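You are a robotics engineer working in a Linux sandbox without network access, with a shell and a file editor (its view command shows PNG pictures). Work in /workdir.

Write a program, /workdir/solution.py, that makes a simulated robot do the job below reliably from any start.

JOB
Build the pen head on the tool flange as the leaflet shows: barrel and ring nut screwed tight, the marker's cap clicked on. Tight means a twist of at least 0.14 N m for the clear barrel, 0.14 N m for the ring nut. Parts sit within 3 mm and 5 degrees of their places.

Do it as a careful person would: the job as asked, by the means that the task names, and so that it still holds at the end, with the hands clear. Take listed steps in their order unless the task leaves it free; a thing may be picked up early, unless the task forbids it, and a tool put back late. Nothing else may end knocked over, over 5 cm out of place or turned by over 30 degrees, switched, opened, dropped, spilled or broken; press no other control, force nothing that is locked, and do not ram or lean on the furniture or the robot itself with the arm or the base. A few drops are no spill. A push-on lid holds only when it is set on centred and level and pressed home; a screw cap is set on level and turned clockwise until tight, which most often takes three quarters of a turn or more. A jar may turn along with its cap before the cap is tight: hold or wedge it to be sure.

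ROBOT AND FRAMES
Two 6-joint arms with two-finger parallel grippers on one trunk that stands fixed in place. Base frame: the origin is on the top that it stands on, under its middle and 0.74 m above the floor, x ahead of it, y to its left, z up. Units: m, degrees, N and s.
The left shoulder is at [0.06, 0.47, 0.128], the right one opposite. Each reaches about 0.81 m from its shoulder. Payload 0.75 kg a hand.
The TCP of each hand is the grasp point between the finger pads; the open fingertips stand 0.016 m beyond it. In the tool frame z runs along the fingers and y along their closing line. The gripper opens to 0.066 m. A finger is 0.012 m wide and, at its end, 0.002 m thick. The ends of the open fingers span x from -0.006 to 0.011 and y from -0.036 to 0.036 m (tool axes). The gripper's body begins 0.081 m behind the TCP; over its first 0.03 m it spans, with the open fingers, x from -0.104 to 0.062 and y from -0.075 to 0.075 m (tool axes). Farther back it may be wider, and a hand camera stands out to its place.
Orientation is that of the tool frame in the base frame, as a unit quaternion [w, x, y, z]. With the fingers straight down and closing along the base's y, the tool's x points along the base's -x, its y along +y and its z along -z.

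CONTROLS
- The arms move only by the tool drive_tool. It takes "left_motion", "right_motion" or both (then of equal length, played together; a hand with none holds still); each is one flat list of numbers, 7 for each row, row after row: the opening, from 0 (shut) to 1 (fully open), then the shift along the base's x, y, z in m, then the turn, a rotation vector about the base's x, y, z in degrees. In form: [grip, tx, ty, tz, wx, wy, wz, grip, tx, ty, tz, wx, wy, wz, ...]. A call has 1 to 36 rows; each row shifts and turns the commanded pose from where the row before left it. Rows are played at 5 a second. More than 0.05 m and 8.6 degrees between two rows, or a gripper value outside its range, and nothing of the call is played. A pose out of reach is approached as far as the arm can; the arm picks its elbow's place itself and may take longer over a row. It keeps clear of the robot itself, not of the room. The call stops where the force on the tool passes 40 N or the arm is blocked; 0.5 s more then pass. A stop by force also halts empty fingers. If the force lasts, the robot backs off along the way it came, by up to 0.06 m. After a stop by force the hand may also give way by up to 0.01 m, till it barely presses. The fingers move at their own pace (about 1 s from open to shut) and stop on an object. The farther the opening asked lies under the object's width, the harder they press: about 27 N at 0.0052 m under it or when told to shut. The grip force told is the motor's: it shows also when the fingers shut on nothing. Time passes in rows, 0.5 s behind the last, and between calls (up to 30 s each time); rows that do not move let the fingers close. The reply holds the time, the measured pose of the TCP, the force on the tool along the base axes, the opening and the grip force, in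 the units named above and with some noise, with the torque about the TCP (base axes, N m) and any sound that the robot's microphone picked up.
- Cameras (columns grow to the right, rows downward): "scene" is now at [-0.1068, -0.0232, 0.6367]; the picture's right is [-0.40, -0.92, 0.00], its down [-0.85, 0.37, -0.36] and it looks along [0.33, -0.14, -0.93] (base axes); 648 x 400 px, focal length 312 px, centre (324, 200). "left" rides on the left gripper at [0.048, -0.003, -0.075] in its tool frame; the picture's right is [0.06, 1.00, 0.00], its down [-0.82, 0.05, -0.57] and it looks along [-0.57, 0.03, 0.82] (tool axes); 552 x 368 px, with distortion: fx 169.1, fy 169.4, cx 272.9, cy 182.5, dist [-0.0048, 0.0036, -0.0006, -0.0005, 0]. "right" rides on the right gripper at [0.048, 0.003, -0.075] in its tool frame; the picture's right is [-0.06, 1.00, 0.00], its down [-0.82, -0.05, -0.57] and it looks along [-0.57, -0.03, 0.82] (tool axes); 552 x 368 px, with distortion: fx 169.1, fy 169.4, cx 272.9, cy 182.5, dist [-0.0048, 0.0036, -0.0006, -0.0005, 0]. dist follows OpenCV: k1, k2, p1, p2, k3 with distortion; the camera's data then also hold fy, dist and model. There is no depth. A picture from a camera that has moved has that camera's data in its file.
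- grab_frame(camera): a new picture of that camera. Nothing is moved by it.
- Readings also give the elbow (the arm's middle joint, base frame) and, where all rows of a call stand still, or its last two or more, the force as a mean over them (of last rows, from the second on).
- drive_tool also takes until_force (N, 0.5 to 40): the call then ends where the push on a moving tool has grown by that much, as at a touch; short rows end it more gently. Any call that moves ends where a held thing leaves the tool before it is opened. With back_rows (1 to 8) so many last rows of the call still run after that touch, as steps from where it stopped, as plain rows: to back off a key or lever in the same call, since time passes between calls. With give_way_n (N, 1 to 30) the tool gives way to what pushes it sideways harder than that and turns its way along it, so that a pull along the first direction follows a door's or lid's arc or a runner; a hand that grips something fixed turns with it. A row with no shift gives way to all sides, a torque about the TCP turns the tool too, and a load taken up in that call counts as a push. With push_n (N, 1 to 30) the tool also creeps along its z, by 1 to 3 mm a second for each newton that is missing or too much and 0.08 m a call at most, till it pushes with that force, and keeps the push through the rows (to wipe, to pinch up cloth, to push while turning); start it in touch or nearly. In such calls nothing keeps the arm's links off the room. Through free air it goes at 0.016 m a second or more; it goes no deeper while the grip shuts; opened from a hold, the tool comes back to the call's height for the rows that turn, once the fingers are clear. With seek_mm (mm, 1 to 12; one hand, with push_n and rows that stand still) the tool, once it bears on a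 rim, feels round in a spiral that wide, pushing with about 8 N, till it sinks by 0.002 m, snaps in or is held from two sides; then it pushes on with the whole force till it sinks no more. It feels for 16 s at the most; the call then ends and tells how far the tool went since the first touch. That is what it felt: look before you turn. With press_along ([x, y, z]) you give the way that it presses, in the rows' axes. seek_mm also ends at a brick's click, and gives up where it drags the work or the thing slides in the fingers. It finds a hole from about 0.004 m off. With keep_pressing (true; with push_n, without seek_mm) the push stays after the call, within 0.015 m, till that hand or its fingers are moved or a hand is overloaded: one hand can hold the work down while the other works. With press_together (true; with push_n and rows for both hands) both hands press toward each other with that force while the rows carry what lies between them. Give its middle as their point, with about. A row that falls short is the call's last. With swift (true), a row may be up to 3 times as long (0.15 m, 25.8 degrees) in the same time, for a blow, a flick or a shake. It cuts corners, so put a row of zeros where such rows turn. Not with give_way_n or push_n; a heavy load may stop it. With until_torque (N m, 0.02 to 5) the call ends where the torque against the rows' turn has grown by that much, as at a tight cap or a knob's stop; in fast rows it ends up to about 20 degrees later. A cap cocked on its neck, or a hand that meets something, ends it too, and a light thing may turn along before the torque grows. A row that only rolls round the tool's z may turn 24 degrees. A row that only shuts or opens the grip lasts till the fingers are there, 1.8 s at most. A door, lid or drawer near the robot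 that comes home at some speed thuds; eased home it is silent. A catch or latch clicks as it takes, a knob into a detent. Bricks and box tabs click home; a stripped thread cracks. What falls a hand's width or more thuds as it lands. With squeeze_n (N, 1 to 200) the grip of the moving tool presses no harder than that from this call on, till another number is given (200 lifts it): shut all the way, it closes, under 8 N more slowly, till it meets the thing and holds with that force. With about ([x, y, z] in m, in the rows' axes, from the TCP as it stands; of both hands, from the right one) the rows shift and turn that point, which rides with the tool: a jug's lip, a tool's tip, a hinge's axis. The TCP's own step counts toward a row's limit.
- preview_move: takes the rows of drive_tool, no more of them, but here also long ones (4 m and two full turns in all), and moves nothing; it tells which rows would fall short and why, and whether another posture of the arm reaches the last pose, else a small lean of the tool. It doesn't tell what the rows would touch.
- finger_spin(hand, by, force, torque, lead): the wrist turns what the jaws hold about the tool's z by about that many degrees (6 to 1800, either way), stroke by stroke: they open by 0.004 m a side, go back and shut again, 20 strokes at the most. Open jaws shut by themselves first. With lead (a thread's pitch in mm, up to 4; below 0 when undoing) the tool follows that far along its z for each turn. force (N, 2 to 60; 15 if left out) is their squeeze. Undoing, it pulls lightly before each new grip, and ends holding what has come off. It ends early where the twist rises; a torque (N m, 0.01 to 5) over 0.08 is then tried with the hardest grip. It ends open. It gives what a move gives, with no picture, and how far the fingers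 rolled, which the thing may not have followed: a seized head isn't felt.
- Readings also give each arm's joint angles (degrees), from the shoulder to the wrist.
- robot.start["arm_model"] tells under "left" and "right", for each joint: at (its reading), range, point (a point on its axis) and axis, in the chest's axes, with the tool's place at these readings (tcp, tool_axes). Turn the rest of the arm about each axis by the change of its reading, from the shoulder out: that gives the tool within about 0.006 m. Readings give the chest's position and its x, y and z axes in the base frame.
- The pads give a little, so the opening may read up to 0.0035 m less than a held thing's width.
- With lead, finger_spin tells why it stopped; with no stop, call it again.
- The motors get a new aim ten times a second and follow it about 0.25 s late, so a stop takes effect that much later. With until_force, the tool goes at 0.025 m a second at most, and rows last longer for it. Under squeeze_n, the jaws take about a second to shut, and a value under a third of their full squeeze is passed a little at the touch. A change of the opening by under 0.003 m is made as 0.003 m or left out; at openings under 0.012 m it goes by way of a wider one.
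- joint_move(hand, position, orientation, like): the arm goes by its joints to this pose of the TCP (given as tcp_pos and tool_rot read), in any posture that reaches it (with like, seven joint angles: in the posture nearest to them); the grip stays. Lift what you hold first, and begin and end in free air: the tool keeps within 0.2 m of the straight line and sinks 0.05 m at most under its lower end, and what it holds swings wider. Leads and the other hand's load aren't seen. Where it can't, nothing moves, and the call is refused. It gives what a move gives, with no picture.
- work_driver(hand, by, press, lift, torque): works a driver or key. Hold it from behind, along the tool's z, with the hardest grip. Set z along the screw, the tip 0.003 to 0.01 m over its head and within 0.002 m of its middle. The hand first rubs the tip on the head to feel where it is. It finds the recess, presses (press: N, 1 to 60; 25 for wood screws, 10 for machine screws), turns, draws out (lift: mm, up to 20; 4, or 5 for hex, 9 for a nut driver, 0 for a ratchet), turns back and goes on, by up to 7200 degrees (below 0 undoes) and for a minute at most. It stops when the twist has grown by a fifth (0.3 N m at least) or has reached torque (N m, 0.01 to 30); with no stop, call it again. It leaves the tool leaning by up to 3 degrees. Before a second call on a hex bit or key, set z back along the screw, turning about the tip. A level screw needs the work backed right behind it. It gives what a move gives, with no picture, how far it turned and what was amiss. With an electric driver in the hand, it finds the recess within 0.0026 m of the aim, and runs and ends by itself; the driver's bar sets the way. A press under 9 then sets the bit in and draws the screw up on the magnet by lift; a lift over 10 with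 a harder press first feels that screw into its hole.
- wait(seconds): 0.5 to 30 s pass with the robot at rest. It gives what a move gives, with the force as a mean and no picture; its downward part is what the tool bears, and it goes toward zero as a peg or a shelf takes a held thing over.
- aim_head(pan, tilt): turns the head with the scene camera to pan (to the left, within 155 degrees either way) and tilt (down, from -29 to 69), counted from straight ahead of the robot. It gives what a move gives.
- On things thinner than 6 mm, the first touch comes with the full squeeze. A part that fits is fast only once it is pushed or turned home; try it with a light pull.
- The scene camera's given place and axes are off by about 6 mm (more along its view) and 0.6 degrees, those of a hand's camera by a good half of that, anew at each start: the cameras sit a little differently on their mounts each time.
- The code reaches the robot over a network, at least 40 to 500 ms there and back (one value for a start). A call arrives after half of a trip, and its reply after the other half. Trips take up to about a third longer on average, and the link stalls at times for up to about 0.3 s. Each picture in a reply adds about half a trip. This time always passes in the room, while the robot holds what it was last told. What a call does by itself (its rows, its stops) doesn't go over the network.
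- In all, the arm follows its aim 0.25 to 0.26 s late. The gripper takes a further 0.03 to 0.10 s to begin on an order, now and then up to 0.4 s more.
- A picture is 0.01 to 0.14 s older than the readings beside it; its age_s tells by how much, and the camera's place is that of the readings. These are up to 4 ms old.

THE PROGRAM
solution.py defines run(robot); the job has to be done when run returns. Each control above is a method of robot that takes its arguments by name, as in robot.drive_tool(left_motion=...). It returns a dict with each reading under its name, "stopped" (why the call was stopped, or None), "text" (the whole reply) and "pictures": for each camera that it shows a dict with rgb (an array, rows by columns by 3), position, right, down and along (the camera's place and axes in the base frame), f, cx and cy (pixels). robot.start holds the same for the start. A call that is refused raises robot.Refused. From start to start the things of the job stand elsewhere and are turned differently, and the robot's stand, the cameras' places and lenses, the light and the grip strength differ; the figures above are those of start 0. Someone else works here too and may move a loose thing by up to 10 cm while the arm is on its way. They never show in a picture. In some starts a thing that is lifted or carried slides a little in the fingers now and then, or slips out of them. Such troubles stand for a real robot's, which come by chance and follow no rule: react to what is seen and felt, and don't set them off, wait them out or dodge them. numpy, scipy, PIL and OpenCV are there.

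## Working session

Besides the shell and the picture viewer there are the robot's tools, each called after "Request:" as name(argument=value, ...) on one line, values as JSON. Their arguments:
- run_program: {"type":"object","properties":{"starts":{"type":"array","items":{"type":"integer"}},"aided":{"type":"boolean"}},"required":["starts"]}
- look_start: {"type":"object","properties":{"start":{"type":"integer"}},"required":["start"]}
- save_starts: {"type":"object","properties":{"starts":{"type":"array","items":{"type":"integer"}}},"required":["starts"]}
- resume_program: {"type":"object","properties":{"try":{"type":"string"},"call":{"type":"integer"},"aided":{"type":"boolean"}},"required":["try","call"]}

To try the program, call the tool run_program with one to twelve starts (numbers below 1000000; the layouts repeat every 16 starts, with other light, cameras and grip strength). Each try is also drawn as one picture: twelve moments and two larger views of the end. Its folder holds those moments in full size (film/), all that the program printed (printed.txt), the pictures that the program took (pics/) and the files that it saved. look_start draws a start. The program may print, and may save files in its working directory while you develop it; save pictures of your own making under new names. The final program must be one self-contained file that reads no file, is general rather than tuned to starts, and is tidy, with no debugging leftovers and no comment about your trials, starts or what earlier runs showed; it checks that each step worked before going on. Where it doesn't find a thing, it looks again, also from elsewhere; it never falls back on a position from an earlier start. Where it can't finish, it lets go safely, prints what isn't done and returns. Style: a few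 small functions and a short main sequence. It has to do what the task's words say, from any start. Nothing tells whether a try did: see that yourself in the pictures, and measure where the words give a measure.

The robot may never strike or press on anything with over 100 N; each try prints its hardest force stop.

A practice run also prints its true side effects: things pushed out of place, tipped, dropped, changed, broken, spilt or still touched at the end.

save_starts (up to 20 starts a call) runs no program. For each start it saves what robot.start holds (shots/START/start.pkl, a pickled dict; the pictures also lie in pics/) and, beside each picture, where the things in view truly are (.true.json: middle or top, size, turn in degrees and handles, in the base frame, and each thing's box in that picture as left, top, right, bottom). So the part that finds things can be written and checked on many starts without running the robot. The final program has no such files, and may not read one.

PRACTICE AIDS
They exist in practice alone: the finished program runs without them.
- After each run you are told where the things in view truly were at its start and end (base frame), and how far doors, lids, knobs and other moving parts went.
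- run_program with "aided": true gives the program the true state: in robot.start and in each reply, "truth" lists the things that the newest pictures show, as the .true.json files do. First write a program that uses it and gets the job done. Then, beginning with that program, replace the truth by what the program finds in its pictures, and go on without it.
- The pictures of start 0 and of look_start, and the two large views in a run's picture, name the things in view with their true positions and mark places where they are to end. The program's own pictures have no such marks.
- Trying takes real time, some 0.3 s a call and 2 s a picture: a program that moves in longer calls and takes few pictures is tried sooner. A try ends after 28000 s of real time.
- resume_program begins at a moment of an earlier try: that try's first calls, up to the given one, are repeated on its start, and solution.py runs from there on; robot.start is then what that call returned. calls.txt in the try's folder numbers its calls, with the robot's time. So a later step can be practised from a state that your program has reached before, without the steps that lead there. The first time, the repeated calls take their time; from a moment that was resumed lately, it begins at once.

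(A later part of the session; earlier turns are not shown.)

```bash
cd /workdir && ls runs | tail -30
```

```text
048_start608
048_start609
048_start610
048_start611
049_start601
049_start603
049_start606
051_start601
055_start601
055_start603
055_start606
055_start617
055_start619
055_start635
056_start640
056_start641
056_start642
056_start643
056_start644
056_start645
056_start646
056_start647
057_start647
057_start648
057_start649
057_start650
057_start651
057_start652
057_start653
057_start654
```

```bash
cd /workdir && ls runs/057_start649 runs/057_start651 | head -30; grep -n "PRINT\|STOP\|stopped\|force" runs/057_start651/out.txt | cut -c1-200 | head -40
```

```text
runs/057_start649:
calls.txt
ck_pre_barrel.pkl
ck_pre_barrel_188.pkl
ck_pre_bush.pkl
ck_pre_cap.pkl
ck_pre_marker.pkl
ck_pre_nut.pkl
ck_pre_nut_1158.pkl
ck_pre_nut_1843.pkl
ck_pre_nut_2705.pkl
ck_pre_nut_2756.pkl
ck_pre_nut_2865.pkl
ck_pre_nut_2917.pkl
ck_pre_plunger.pkl
ck_pre_spring.pkl
film
film.png
log.pkl
out.txt
ov
pics
printed.txt
solution.py

runs/057_start651:
calls.txt
ck_pre_barrel.pkl
ck_pre_bush.pkl
ck_pre_bush_1009.pkl
23:[65] PRINT Setback: the spring slipped out of the fingers.
41:[94] PRINT Setback: the spring is no longer where it was seen.
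68:[136] PRINT Setback: the spring cannot be made out.
92:[179] PRINT Setback: the spring is no longer where it was seen.
121:[238] PRINT Setback: the spring slipped out of the fingers.
139:[281] PRINT Setback: the spring is no longer where it was seen.
164:[320] PRINT Setback: the spring slipped out of the fingers.
250:[488]     drive left EVENT  stopped in row 3 (left hand): it sank and bears again, or is held from two sides; the commanded pose is now the measured one
274:[520] PRINT Setback: the plunger slipped out of the fingers.
427:[826]     twist 165 got 72.7 m-0.18 w0.0285 STOP
525:[1001] PRINT Setback: the bush slipped out of the fingers.
560:[1063] PRINT Setback: the bush is not where it was seen.
707:[1348]     twist 165 got 79.7 m-0.22 w0.039 STOP
762:[1443] PRINT The pen head is built.
```

```bash
cd /workdir && cat src/a_base.py src/b_arm.py
```

```text
"""Build the pen head on the tool flange: spring, plunger, barrel, marker, bush, ring nut and cap.

Things are found by fitting simple solid models to the pictures. The arms are first calibrated on the flange. Each part is
then held from its upper end, lined up while the other hand's camera watches, lowered, fastened and inspected.
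Poses are 4 by 4 matrices in the base frame; lengths are in m and angles in radians unless said otherwise."""
import collections
import heapq
import itertools

import cv2
import numpy as np
from scipy.optimize import least_squares
from scipy.spatial import ConvexHull
from scipy.spatial.transform import Rotation

MM = 0.001
DEG = np.pi / 180
UP = np.array([0.0, 0.0, 1.0])


class Trouble(Exception):
    """A step did not work out."""


def pairs(items):
    return zip(items, items[1:])


def ranked(options):
    """Tuples by their first entry, highest first."""
    return sorted(options, key=lambda option: -option[0])


# ---------------------------------------------------------------- frames

def frame(rot=np.eye(3), pos=(0, 0, 0)):
    pose = np.eye(4)
    pose[:3, :3], pose[:3, 3] = rot, pos
    return pose


def turn(vector):
    return cv2.Rodrigues(np.array(vector, float))[0]


def turn_between(new, old):
    return Rotation.from_matrix(new[:3, :3] @ old[:3, :3].T).as_rotvec()


def apply(pose, points):
    return np.asarray(points) @ pose[:3, :3].T + pose[:3, 3]


def inverse(pose):
    return frame(pose[:3, :3].T, -pose[:3, :3].T @ pose[:3, 3])


def unit(vectors):
    vectors = np.asarray(vectors, float)
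    return vectors / (np.linalg.norm(vectors, axis=-1, keepdims=True) + 1e-12)


def moved(pose, shift=(0, 0, 0), rotation=(0, 0, 0), about=None):
    """The pose turned about a point (its own origin if none is given), then shifted."""
    about = pose[:3, 3] if about is None else about
    rot = turn(rotation)
    return frame(rot @ pose[:3, :3], rot @ (pose[:3, 3] - about) + about + shift)


def swing(old, new):
    """The shortest turn that takes one direction into another."""
    axis = np.cross(unit(old), unit(new))
    return unit(axis) * np.arctan2(np.linalg.norm(axis), unit(old) @ unit(new))


def angle(a, b):
    return np.linalg.norm(swing(a, b))


def apart(a, b):
    """The distance between two places, seen from above."""
    return np.linalg.norm((a - b)[:2])


def along(pos, axis=UP):
    """A frame at pos whose z is the axis."""
    return frame(turn(swing(UP, axis)), pos)


def heading(yaw):
    return np.array([np.cos(yaw), np.sin(yaw), 0.0])


def hand_pose(pos, yaw, pitch=0.0):
    """Fingers down with the camera on the side of yaw; pitch leans the wrist toward that side."""
    x = heading(yaw)
    return frame(np.c_[x, np.cross(-UP, x), -UP] @ turn([0, -pitch, 0]), pos)


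def pose_gap(new, old):
    return np.r_[new[:3, 3] - old[:3, 3], turn_between(new, old)]


# ---------------------------------------------------------------- arms

FULL_OPENING = 66 * MM
FRICTION_BAND = np.array([0.3, 0.65, 0.35, 0, 0, 0]) * DEG  # how far each joint stays behind its aim
LEEWAY = [np.r_[shift, 0, 0, 0] * MM for shift in ((5, 0, -3), (-5, 5, 0), (-5, -5, 0), (5, -5, 0))]


class Arm:
    """One arm: kinematics with calibrated joint offsets, and moves that servo on the readings."""

    def __init__(self, robot, name):
        self.robot, self.name = robot, name
        model = robot.start['arm_model'][name]
        self.joints = [i for i, axis in enumerate(model['axis']) if any(axis)]
        chest = np.array(robot.start['chest position'])
        self.axes = unit(np.array(model['axis'])[self.joints])
        self.points = np.array(model['point'])[self.joints] + chest
        self.zero = np.array(model['at'])[self.joints] * DEG
        self.limits = np.array(model['range'])[self.joints] * DEG
        self.tool = frame(Rotation.from_matrix(np.array(model['tool_axes']).T).as_matrix(), model['tcp'] + chest)
        self.shoulder = self.points[1]
        self.side = np.sign(self.shoulder[1])
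        self.home = hand_pose([0.17, self.side * 0.33, 0.28], self.side * 140 * DEG)
        self.offsets = np.zeros(6)
        self.lag = np.zeros(6)
        self.grip = 1.0
        self.twin = self.load = self.hold = None
        self.heard, self.mishaps, self.trail = '', [], []
        self.take(robot.start)
        self.mount = inverse(self.pose) @ camera_pose(robot.start['pictures'][name])

    def forward(self, q):
        """The tool's pose and the Jacobian at these joint angles."""
        pose, axes, points = np.eye(4), [], []
        for axis, point, change in zip(self.axes, self.points, q - self.zero):
            axes.append(pose[:3, :3] @ axis)
            points.append(apply(pose, point))
            rot = turn(axis * change)
            pose = pose @ frame(rot, point - rot @ point)
        pose = pose @ self.tool
        return pose, np.vstack([np.cross(axes, pose[:3, 3] - points).T, np.transpose(axes)])

    def solve(self, goal, q, rounds=40):
        """Joint angles near q that give the pose, and whether they do."""
        for _ in range(rounds):
            pose, jacobian = self.forward(q)
            gap = pose_gap(goal, pose)
            if np.abs(gap).max() < 2e-5:
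                break
            step = np.linalg.solve(jacobian.T @ jacobian + 1e-5 * np.eye(6), jacobian.T @ gap)
            q = q + step / max(1.0, np.abs(step).max() / 0.5)
        return q, np.abs(gap).max() < MM

    def posture(self, goal, margin=3 * DEG):
        """The readings at which the hand is truly at the goal, elbow up and wrist unflipped; None if out of reach."""
        wrist = apply(goal, [0, 0, -0.2]) - self.shoulder
        ahead = self.points[4] - self.shoulder
        bearing = np.arctan2(wrist[1], wrist[0]) - np.arctan2(ahead[1], ahead[0])
        seed = np.array([self.zero[0] + bearing * self.axes[0][2], 0, 110 * DEG, 0, 60 * DEG, 0])
        seed[5] = -turn_between(self.forward(seed)[0], goal) @ self.forward(seed)[1][3:, 5]
        q, solved = self.solve(goal, seed)
        if q[4] < 0:
            q = q + [0, 0, 0, np.pi, -2 * q[4], np.pi]
        q = (q - self.offsets + np.pi) % (2 * np.pi) - np.pi
        inside = np.all((q > self.limits[:, 0] + margin) & (q < self.limits[:, 1] - margin))
        return q if solved and inside and q[2] > 15 * DEG else None

    def forearm(self, pose):
        """Points roughly along the forearm."""
        wrist = apply(pose, [0, 0, -0.2])
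        return np.linspace(wrist, np.r_[self.shoulder[:2], max(wrist[2], 0.38)], 10)

    def can(self, goal):
        """Whether the hand reaches a pose with the wrist well bent."""
        q = self.posture(goal, 8 * DEG)
        return q is not None and q[4] > 15 * DEG

    def take(self, reply):
        """Take in the robot's readings, and notice if the load is gone."""
        w, x, y, z = reply[self.name + '_tool_rot']
        read = frame(Rotation.from_quat([x, y, z, w]).as_matrix(), reply[self.name + '_tcp_pos'])
        self.q = self.solve(read, np.array(reply[self.name + '_joint angles'])[self.joints] * DEG, 4)[0]
        self.width, self.torque = reply[self.name + '_grip_width'], reply[self.name + '_moment'][2]
        self.heard += str(reply.get('heard', ''))
        self.reply = reply
        if self.load and self.width < min(self.load.waist, self.load.length) / 2:
            part, self.load = self.load, None
            part.pose, part.known = self.pose @ self.hold, False
            raise Trouble(f'the {part.name} slipped out of the fingers')

    @property
    def pose(self):
        return self.forward(self.q + self.offsets)[0]

    def roll(self, q):
        """How far the last joint is turned clockwise, seen from behind the fingers."""
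        return q[5] * np.sign(self.axes[5] @ self.tool[:3, 2])

    def motion(self, steps):
        """Steps of shift and turn (radians) at the present grip, as the robot takes them."""
        rows = [[self.grip, *step[:3], *np.degrees(step[3:])] for step in np.array(steps, float)]
        return {self.name + '_motion': np.ravel(rows).tolist()}

    def drive(self, steps, **options):
        for first in range(0, len(steps), 36):
            reply = self.robot.drive_tool(**self.motion(steps[first:first + 36]), **options)
            self.take(reply)
            self.twin.take(reply)
            if reply['stopped']:
                break
        return reply

    def way(self, start, end, stride, sweep=8 * DEG):
        """Poses between two postures: along a straight line, turning as the joints would."""
        begin, finish = self.forward(start)[0][:3, 3], self.forward(end)[0][:3, 3]
        rows = int(np.linalg.norm(finish - begin) / stride) + 1
        while True:
            poses = [frame(self.forward(start + (end - start) * t)[0][:3, :3], begin + (finish - begin) * t)
                     for t in np.linspace(0, 1, rows + 1)]
            if max(np.linalg.norm(turn_between(b, a)) for a, b in pairs(poses)) < sweep:
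                return poses
            rows += 1 + rows // 4

    def steps(self, goals, *limits):
        """The steps that lead through true poses, straight from each to the next."""
        postures = [self.q, *map(self.posture, goals)]
        if any(q is None for q in postures):
            raise Trouble(f'the {self.name} hand cannot reach {goals[-1][:3, 3].round(3)}')
        return [pose_gap(b, a) for start, end in pairs(postures) for a, b in pairs(self.way(start, end, *limits))]

    def may(self, *goals):
        """Whether the robot, which keeps clear of itself, lets the hand go through these poses and around the last."""
        steps = self.steps(goals, 0.2, 30 * DEG)[:32] + LEEWAY
        return 'fall short' not in self.robot.preview_move(**self.motion(steps))['text']

    def mishaps_at(self, pose):
        """How often something has gone wrong with the hand posed much like this."""
        gaps = [pose_gap(pose, other) for other in self.mishaps]
        return sum(np.linalg.norm(gap[:2]) < 0.025 and np.linalg.norm(gap[3:]) < 18 * DEG for gap in gaps)

    def move(self, *goals, stride=0.03, **options):
        """Go through true poses without correcting on the way."""
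        before = self.q
        reply = self.drive(self.steps(goals, stride) + [np.zeros(6)] * 2, **options)
        self.lag = np.clip(self.lag + self.q - before, -FRICTION_BAND, FRICTION_BAND)
        return reply

    def nudge(self, gap, **options):
        """A small move that also takes up the friction of joints that turn back. The wrist, which moves in
        jerks, is left alone while the hand's direction is good enough."""
        jacobian = self.forward(self.q + self.offsets)[1]
        if np.linalg.norm(gap[3:]) < 0.8 * DEG and np.linalg.norm(gap[:3]) < 3 * MM:
            wanted = np.r_[np.linalg.solve(jacobian[:3, :3], gap[:3]), 0, 0, 0]
        else:
            wanted = np.linalg.solve(jacobian.T @ jacobian + 1e-5 * np.eye(6), jacobian.T @ gap)
        slack = np.sign(wanted) * FRICTION_BAND - self.lag
        order = wanted + 0.6 * slack * np.minimum(np.abs(wanted) / (0.2 * DEG), 1)
        before = self.q
        step = pose_gap(self.forward(before + order)[0], self.forward(before)[0])
        rows = int(max(np.linalg.norm(step[:3]) / (6 * MM), np.linalg.norm(step[3:]) / (3 * DEG))) + 1
        reply = self.drive([step / rows] * rows, **options)
        if 'out of reach' in reply['text'] and gap[2] < 3 * MM:
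            raise Trouble(f'the {self.name} arm is in its own way')
        went = self.q - before
        self.lag = np.clip(self.lag + order + 2 * went * (np.abs(went) > 0.1 * DEG), -FRICTION_BAND, FRICTION_BAND)
        return reply

    def settle(self, goal, within=1 * MM, tries=10):
        """Nudge until the hand is at a true pose; height counts half."""
        for _ in range(tries):
            gap = pose_gap(goal, self.pose)
            if np.linalg.norm(gap[:3] * [1, 1, 0.5]) < within and np.linalg.norm(gap[3:]) < DEG:
                return True
            self.nudge(gap)
        return False

    @property
    def foot(self):
        """Where the lower end of the load is."""
        return (self.pose @ self.hold)[:3, 3]

    def putting(self, place):
        """The pose of the hand that holds its load upright with the lower end at a place."""
        return moved(self.pose, place - self.foot, swing((self.pose @ self.hold)[:3, 2], UP), about=self.foot)

    def look(self):
        picture = self.robot.grab_frame(camera=self.name)['pictures'][self.name]
        return View(picture, self.pose @ self.mount, self)

    def open_to(self, width, **options):
        self.grip = float(np.clip(width / FULL_OPENING, 0, 1))
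        return self.drive(np.zeros((2, 6)), **options)


def camera_pose(picture):
    axes = np.c_[picture['right'], picture['down'], picture['along']]
    return frame(Rotation.from_matrix(axes).as_matrix(), picture['position'])
```

```bash
cd /workdir && grep -n -i "force\|blocked" runs/057_start651/calls.txt | grep -v "until_force" | cut -c1-260 | head -10; head -5 runs/057_start651/calls.txt | cut -c1-200; sed -n 1,175p runs/057_start651/out.txt | cut -c1-170
```

```text
1 1.4 s drive_tool
2 2.8 s drive_tool
3 2.9 s preview_move
4 5.1 s drive_tool
5 5.2 s preview_move
[0] survey 
[35] MARK pre_spring
[35] locate  spring
[36]     find nut [ -63.8 -139.2    0.1] ax[0. 0.] T[ -64.3 -137.    -0.1] t0
[36]     find barrel [ 40.3 124.3  18.5] ax[-54.5  17.7] T[ 41.2 123.6  18.7] t92
[36]     find bush [-145.8  -56.3    0.1] ax[0. 0.] T[-145.3  -54.    -0.1] t0
[36]     find plunger [-70.1 295.1  -0. ] ax[0. 0.] T[-69.3 291.   -0.1] t0
[36]     find spring [-95.5 132.1  -0. ] ax[0. 0.] T[-94.3 132.    0. ] t0
[36] pick  spring
[39]     begin take the spring: left n3 [ 27. 102.  28.] yaw110 pitch5
[40]   fit1 spring s0.55 [-95.6 133.3  -0.1] ax[-0. -0.] T[-94.3 132.    0. ] t0
[45]     begin take the spring: left n5 [ 31. 106.  28.] yaw210 pitch-10
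[48]     settle True n3 gap[-0.6 -0.9  1.6] 0.5
[49]   fit2 spring s0.51 [-96.9 133.4   0. ] ax[-0.  0.] T[-94.3 132.    0. ] t0
[52]     settle True n3 gap[ 0.6  0.2 -0.2] 0.5
[55]     glide True n3 gap[ 0.2  0.2 -1. ] f[0.7, -0.3, 2.1]
[55]     settle True n0 gap[ 0.2  0.2 -1. ] 0.3
[56]     close_on left w0.0159 F21.2
[60]     glide True n4 gap[ 0.6  0.4 -0.4] f[-0.1, 0.5, -3.7] foot 44.8
[60] set_in  left
[63]     DROP spring [ 88.  19. 104.] yaw172 pitch-10
[65]   TROUBLE in set_in : the spring slipped out of the fingers
[65] PRINT Setback: the spring slipped out of the fingers.
[65] back_off 
[77]     glide True n11 gap[0.4 0.4 1.2] f[0.1, 6.2, -3.6]
[80]     glide True n0 gap[0. 0. 0.] f[0.1, -0.6, 0.4]
[80] MARK pre_spring_80
[80] locate  spring
[81]     find nut [ -63.8 -139.2    0.1] ax[0. 0.] T[ -64.3 -137.    -0.1] t0
[81]     find barrel [ 40.3 124.3  18.5] ax[-54.5  17.7] T[ 41.2 123.6  18.7] t92
[81]     find bush [-145.8  -56.3    0.1] ax[0. 0.] T[-145.3  -54.    -0.1] t0
[81]     find plunger [-70.1 295.1  -0. ] ax[0. 0.] T[-69.3 291.   -0.1] t0
[81]     find spring [-48.7  59.3   8.1] ax[-28.6  49.6] T[-48.3  58.6   8. ] t90
[84]     begin look at the spring: left n3 [70. 80. 99.] yaw90 pitch25
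[87]     begin look at the spring: left n2 [108.  38.  99.] yaw0 pitch25
[90]     identify 0.56
[90]     examine spring n9 [-64.7  75.6   8.1] ax[ 49.6 -28.6] z0.00 T[-64.7  75.    8. ] t90
[90] pick  spring
[93]     begin take the spring: left n3 [76. 35. 15.] yaw150 pitch-40
[94]   TROUBLE in pick : the spring is no longer where it was seen
[94] PRINT Setback: the spring is no longer where it was seen.
[94] back_off 
[99]     glide True n0 gap[0. 0. 0.] f[0.3, 0.0, 0.4]
[99] MARK pre_spring_99
[99] locate  spring
[100]     find nut [ -63.8 -139.2    0.1] ax[0. 0.] T[ -64.3 -137.    -0.1] t0
[100]     find barrel [ 40.3 124.3  18.5] ax[-54.5  17.7] T[ 41.2 123.6  18.7] t92
[100]     find bush [-146.8  -57.3    0.1] ax[0. 0.] T[-145.3  -54.    -0.1] t0
[100]     find plunger [-69.1 296.1  -0. ] ax[0. 0.] T[-69.3 291.   -0.1] t0
[100]     find spring [  56.8 -278.8    8.1] ax[40.5 40.5] T[-62.8  60.5   8. ] t90
[102]     begin look at the spring: right n2 [ 179. -314.   65.] yaw240 pitch25
[105]     begin look at the spring: right n2 [ 224. -322.   95.] yaw330 pitch25
[108]     identify 0.60
[108]     examine spring n8 [  33.4 -278.3    8.1] ax[ 0.  57.3] z0.00 T[-54.3  57.    8. ] t90
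[108] pick  spring
[111]     begin take the spring: right n3 [ 156. -300.   18.] yaw90 pitch-10
[112]   fit3 spring s0.74 [  27.1 -275.1    8.1] ax[-0.3 57.3] T[-54.2  57.    8.4] t90
[116]     begin take the spring: right n4 [ 150. -294.   19.] yaw270 pitch15
[119]     settle True n3 gap[0.4 0.1 0.8] 0.5
[120]   fit4 spring s0.28 [  33.  -279.     8.2] ax[-0.1 57.3] T[-54.3  57.    7.7] t90
[124]     begin take the spring: right n4 [ 156. -300.   18.] yaw90 pitch-5
[127]     settle True n3 gap[ 0.2 -1.4 -0.6] 0.4
[128]   fit5 spring s0.71 [  27.2 -272.7    8.5] ax[-0.2 57.3] T[-54.3  57.    8.1] t90
[132]     begin take the spring: right n4 [ 150. -292.   19.] yaw270 pitch15
[135]     settle True n3 gap[-0.4  0.6 -0. ] 0.4
[136]   fit6 spring s0.23 [  32.7 -281.4    8.6] ax[ 1.2 57.3] T[-54.6  57.    8.2] t90
[136]   TROUBLE in pick : the spring cannot be made out
[136] PRINT Setback: the spring cannot be made out.
[136] back_off 
[151]     glide True n14 gap[-0.4 -0.4  0.2] f[-0.3, -2.0, -2.1]
[154]     glide True n0 gap[0. 0. 0.] f[0.7, 0.4, -0.4]
[154] MARK pre_spring_154
[154] locate  spring
[155]     find nut [ -63.8 -139.2    0.1] ax[0. 0.] T[ -64.3 -137.    -0.1] t0
[155]     find barrel [ 40.3 124.3  18.5] ax[-54.5  17.7] T[ 41.2 123.6  18.7] t92
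[155]     find bush [-146.8  -56.3    0.1] ax[0. 0.] T[-145.3  -54.    -0.1] t0
[155]     find plunger [-69.1 296.1  -0. ] ax[0. 0.] T[-69.3 291.   -0.1] t0
[155]     find spring [  56.8 -278.8    8.1] ax[40.5 40.5] T[-62.8  60.5   8. ] t90
[158]     begin look at the spring: right n3 [ 179. -314.   65.] yaw240 pitch25
[161]     begin look at the spring: right n2 [ 224. -322.   95.] yaw330 pitch25
[164]     identify 0.45
[164]     examine spring n9 [  51.  -266.1    8.1] ax[-55.3 -14.8] z0.00 T[-42.7  72.1   8. ] t90
[164] pick  spring
[167]     begin take the spring: right n3 [ 163. -302.   18.] yaw105 pitch-5
[168]   fit7 spring s0.73 [  43.6 -267.4    7.4] ax[-57.   -3.8] T[-42.4  69.8   8.9] t90
[170]     begin take the spring: right n2 [ 155. -302.   18.] yaw94 pitch-10
[174]     settle True n4 gap[-0.2  0.8  0.7] 0.1
[175]   fit8 spring s0.47 [  43.5 -267.3    9.4] ax[-57.3   0. ] T[-42.3  69.    7.8] t90
[177]     begin take the spring: right n2 [ 154. -301.   19.] yaw90 pitch-10
[178]     settle True n1 gap[ 0.7 -0.2 -2. ] 0.5
[179]   TROUBLE in pick : the spring is no longer where it was seen
[179] PRINT Setback: the spring is no longer where it was seen.
[179] back_off 
[194]     glide True n14 gap[0.  0.2 0. ] f[0.5, -0.1, -2.4]
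[197]     glide True n0 gap[0. 0. 0.] f[0.0, -1.0, 0.9]
[197] MARK pre_spring_197
[197] locate  spring
[198]     find nut [ -63.8 -139.2    0.1] ax[0. 0.] T[ -64.3 -137.    -0.1] t0
[198]     find barrel [ 41.3 124.3  18.5] ax[-54.5  17.7] T[ 41.2 123.6  18.7] t92
[198]     find bush [-145.8  -57.3    0.1] ax[0. 0.] T[-145.3  -54.    -0.1] t0
[198]     find plunger [-69.1 296.1  -0. ] ax[0. 0.] T[-69.3 291.   -0.1] t0
[198]     find spring [  54.8 -276.8    8.1] ax[40.5 40.5] T[-62.8  60.5   8. ] t90
[201]     begin look at the spring: right n3 [ 177. -312.   65.] yaw240 pitch25
[204]     begin look at the spring: right n2 [ 222. -320.   95.] yaw330 pitch25
[207]     identify 0.43
[207]     examine spring n9 [  28.1 -272.     8.1] ax[55.3 14.8] z0.00 T[-65.9  65.9   8. ] t90
[207] pick  spring
[210]     begin take the spring: right n3 [ 163. -301.   18.] yaw105 pitch-0
[211]   fit9 spring s0.70 [  19.4 -268.4    6.3] ax[57.2  3.2] T[-66.3  68.3   7.6] t90
[221]     begin take the spring: right n10 [ 154. -299.   19.] yaw273 pitch15
[222]     settle True n1 gap[ 0.1  1.2 -0.6] 0.5
[223]   fit10 spring s0.63 [  17.4 -270.5    2.7] ax[56.9  3.8] T[-66.2  68.2   9.2] t90
[228]     begin take the spring: right n5 [ 152. -300.   19.] yaw274 pitch10
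[230]     settle True n2 gap[ 0.1 -0.2  0.2] 0.4
[231]   fit11 spring s0.76 [  17.1 -269.3    0.9] ax[56.7  3.6] T[-66.2  68.2   9.5] t90
[233]     settle True n2 gap[-0.2 -0.5  0.8] 0.3
[236]     glide True n3 gap[ 0.1  0.  -0.3] f[-0.3, 1.0, 2.0]
[236]     settle True n0 gap[ 0.1  0.  -0.3] 0.1
[237]     close_on right w0.0246 F20.7
[238]   TROUBLE in pick : the spring slipped out of the fingers
[238] PRINT Setback: the spring slipped out of the fingers.
[238] back_off 
[255]     glide True n16 gap[ 0.2  0.1 -0.8] f[-1.2, -0.9, -2.5]
[258]     glide True n0 gap[0. 0. 0.] f[0.0, 0.7, 0.7]
[258] MARK pre_spring_258
[258] locate  spring
[259]     find nut [ -63.8 -139.2    0.1] ax[0. 0.] T[ -64.3 -137.    -0.1] t0
[259]     find barrel [ 41.3 124.3  18.5] ax[-54.5  17.7] T[ 41.2 123.6  18.7] t92
[259]     find bush [-146.8  -57.3    0.1] ax[0. 0.] T[-145.3  -54.    -0.1] t0
[259]     find plunger [-69.1 296.1  -0. ] ax[0. 0.] T[-69.3 291.   -0.1] t0
[259]     find spring [-45.3  62.2   8.1] ax[-40.5  40.5] T[-45.8  60.5   8. ] t90
[261]     begin look at the spring: left n2 [71. 81. 99.] yaw90 pitch25
[264]     begin look at the spring: left n2 [109.  39.  99.] yaw0 pitch25
[267]     identify 0.57
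[267]     examine spring n8 [-49.7  58.2   8.1] ax[-28.6  49.6] z0.00 T[-48.3  58.6   8. ] t90
[267] pick  spring
[280]     begin take the spring: left n13 [70. 41. 20.] yaw30 pitch25
[281]   TROUBLE in pick : the spring is no longer where it was seen
[281] PRINT Setback: the spring is no longer where it was seen.
[281] back_off 
[286]     glide True n0 gap[0. 0. 0.] f[1.2, -0.7, 0.0]
[286] MARK pre_spring_286
[286] locate  spring
[287]     find nut [ -63.8 -139.2    0.1] ax[0. 0.] T[ -64.3 -137.    -0.1] t0
[287]     find barrel [ 40.3 124.3  18.5] ax[-54.5  17.7] T[ 41.2 123.6  18.7] t92
[287]     find bush [-146.8  -56.3    0.1] ax[0. 0.] T[-145.3  -54.    -0.1] t0
[287]     find plunger [-70.1 295.1  -0. ] ax[0. 0.] T[-69.3 291.   -0.1] t0
[287]     find spring [  56.8 -278.8    8.1] ax[40.5 40.5] T[-62.8  60.5   8. ] t90
[290]     begin look at the spring: right n3 [ 179. -314.   65.] yaw240 pitch25
[293]     begin look at the spring: right n2 [ 224. -322.   95.] yaw330 pitch25
[296]     identify 0.41
[296]     examine spring n9 [  51.9 -266.     8.1] ax[-55.3 -14.8] z0.00 T[-42.7  72.1   8. ] t90
[296] pick  spring
[299]     begin take the spring: right n3 [ 164. -301.   18.] yaw105 pitch-0
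[300]   fit12 spring s0.90 [  43.3 -266.4    8.4] ax[-57.2  -2.2] T[-42.3  69.5   8.2] t90
[308]     begin take the spring: right n8 [ 154. -300.   18.] yaw92 pitch-5
[312]     settle True n4 gap[ 0.4 -0.4 -0.1] 0.4
[313]   fit13 spring s0.62 [  43.6 -267.2    8. ] ax[-57.3  -0.2] T[-42.3  69.    8.2] t90
[314]     settle True n1 gap[ 1.2 -0.2  0.6] 0.9
[318]     glide True n4 gap[ 0.5 -0.1  0.2] f[-1.2, -1.8, 1.0]
[318]     settle True n0 gap[ 0.5 -0.1  0.2] 0.5
[319]     close_on right w0.0238 F21.4
[320]   TROUBLE in pick : the spring slipped out of the fingers
[320] PRINT Setback: the spring slipped out of the fingers.
[320] back_off 
[339]     glide True n18 gap[-0.5 -0.9 -0.1] f[-0.6, -0.8, -0.5]
[342]     glide True n0 gap[0. 0. 0.] f[0.4, 1.3, 0.5]
[342] MARK pre_spring_342
[342] locate  spring
[343]     find nut [ -63.8 -139.2    0.1] ax[0. 0.] T[ -64.3 -137.    -0.1] t0
[343]     find barrel [ 40.3 124.3  18.5] ax[-54.5  17.7] T[ 41.2 123.6  18.7] t92
[343]     find bush [-145.8  -56.3    0.1] ax[0. 0.] T[-145.3  -54.    -0.1] t0
[343]     find plunger [-70.1 295.1  -0. ] ax[0. 0.] T[-69.3 291.   -0.1] t0
[343]     find spring [-44.3  63.2   8.1] ax[-40.5  40.5] T[-45.8  60.5   8. ] t90
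[345]     begin look at the spring: left n2 [72. 82. 99.] yaw90 pitch25
```

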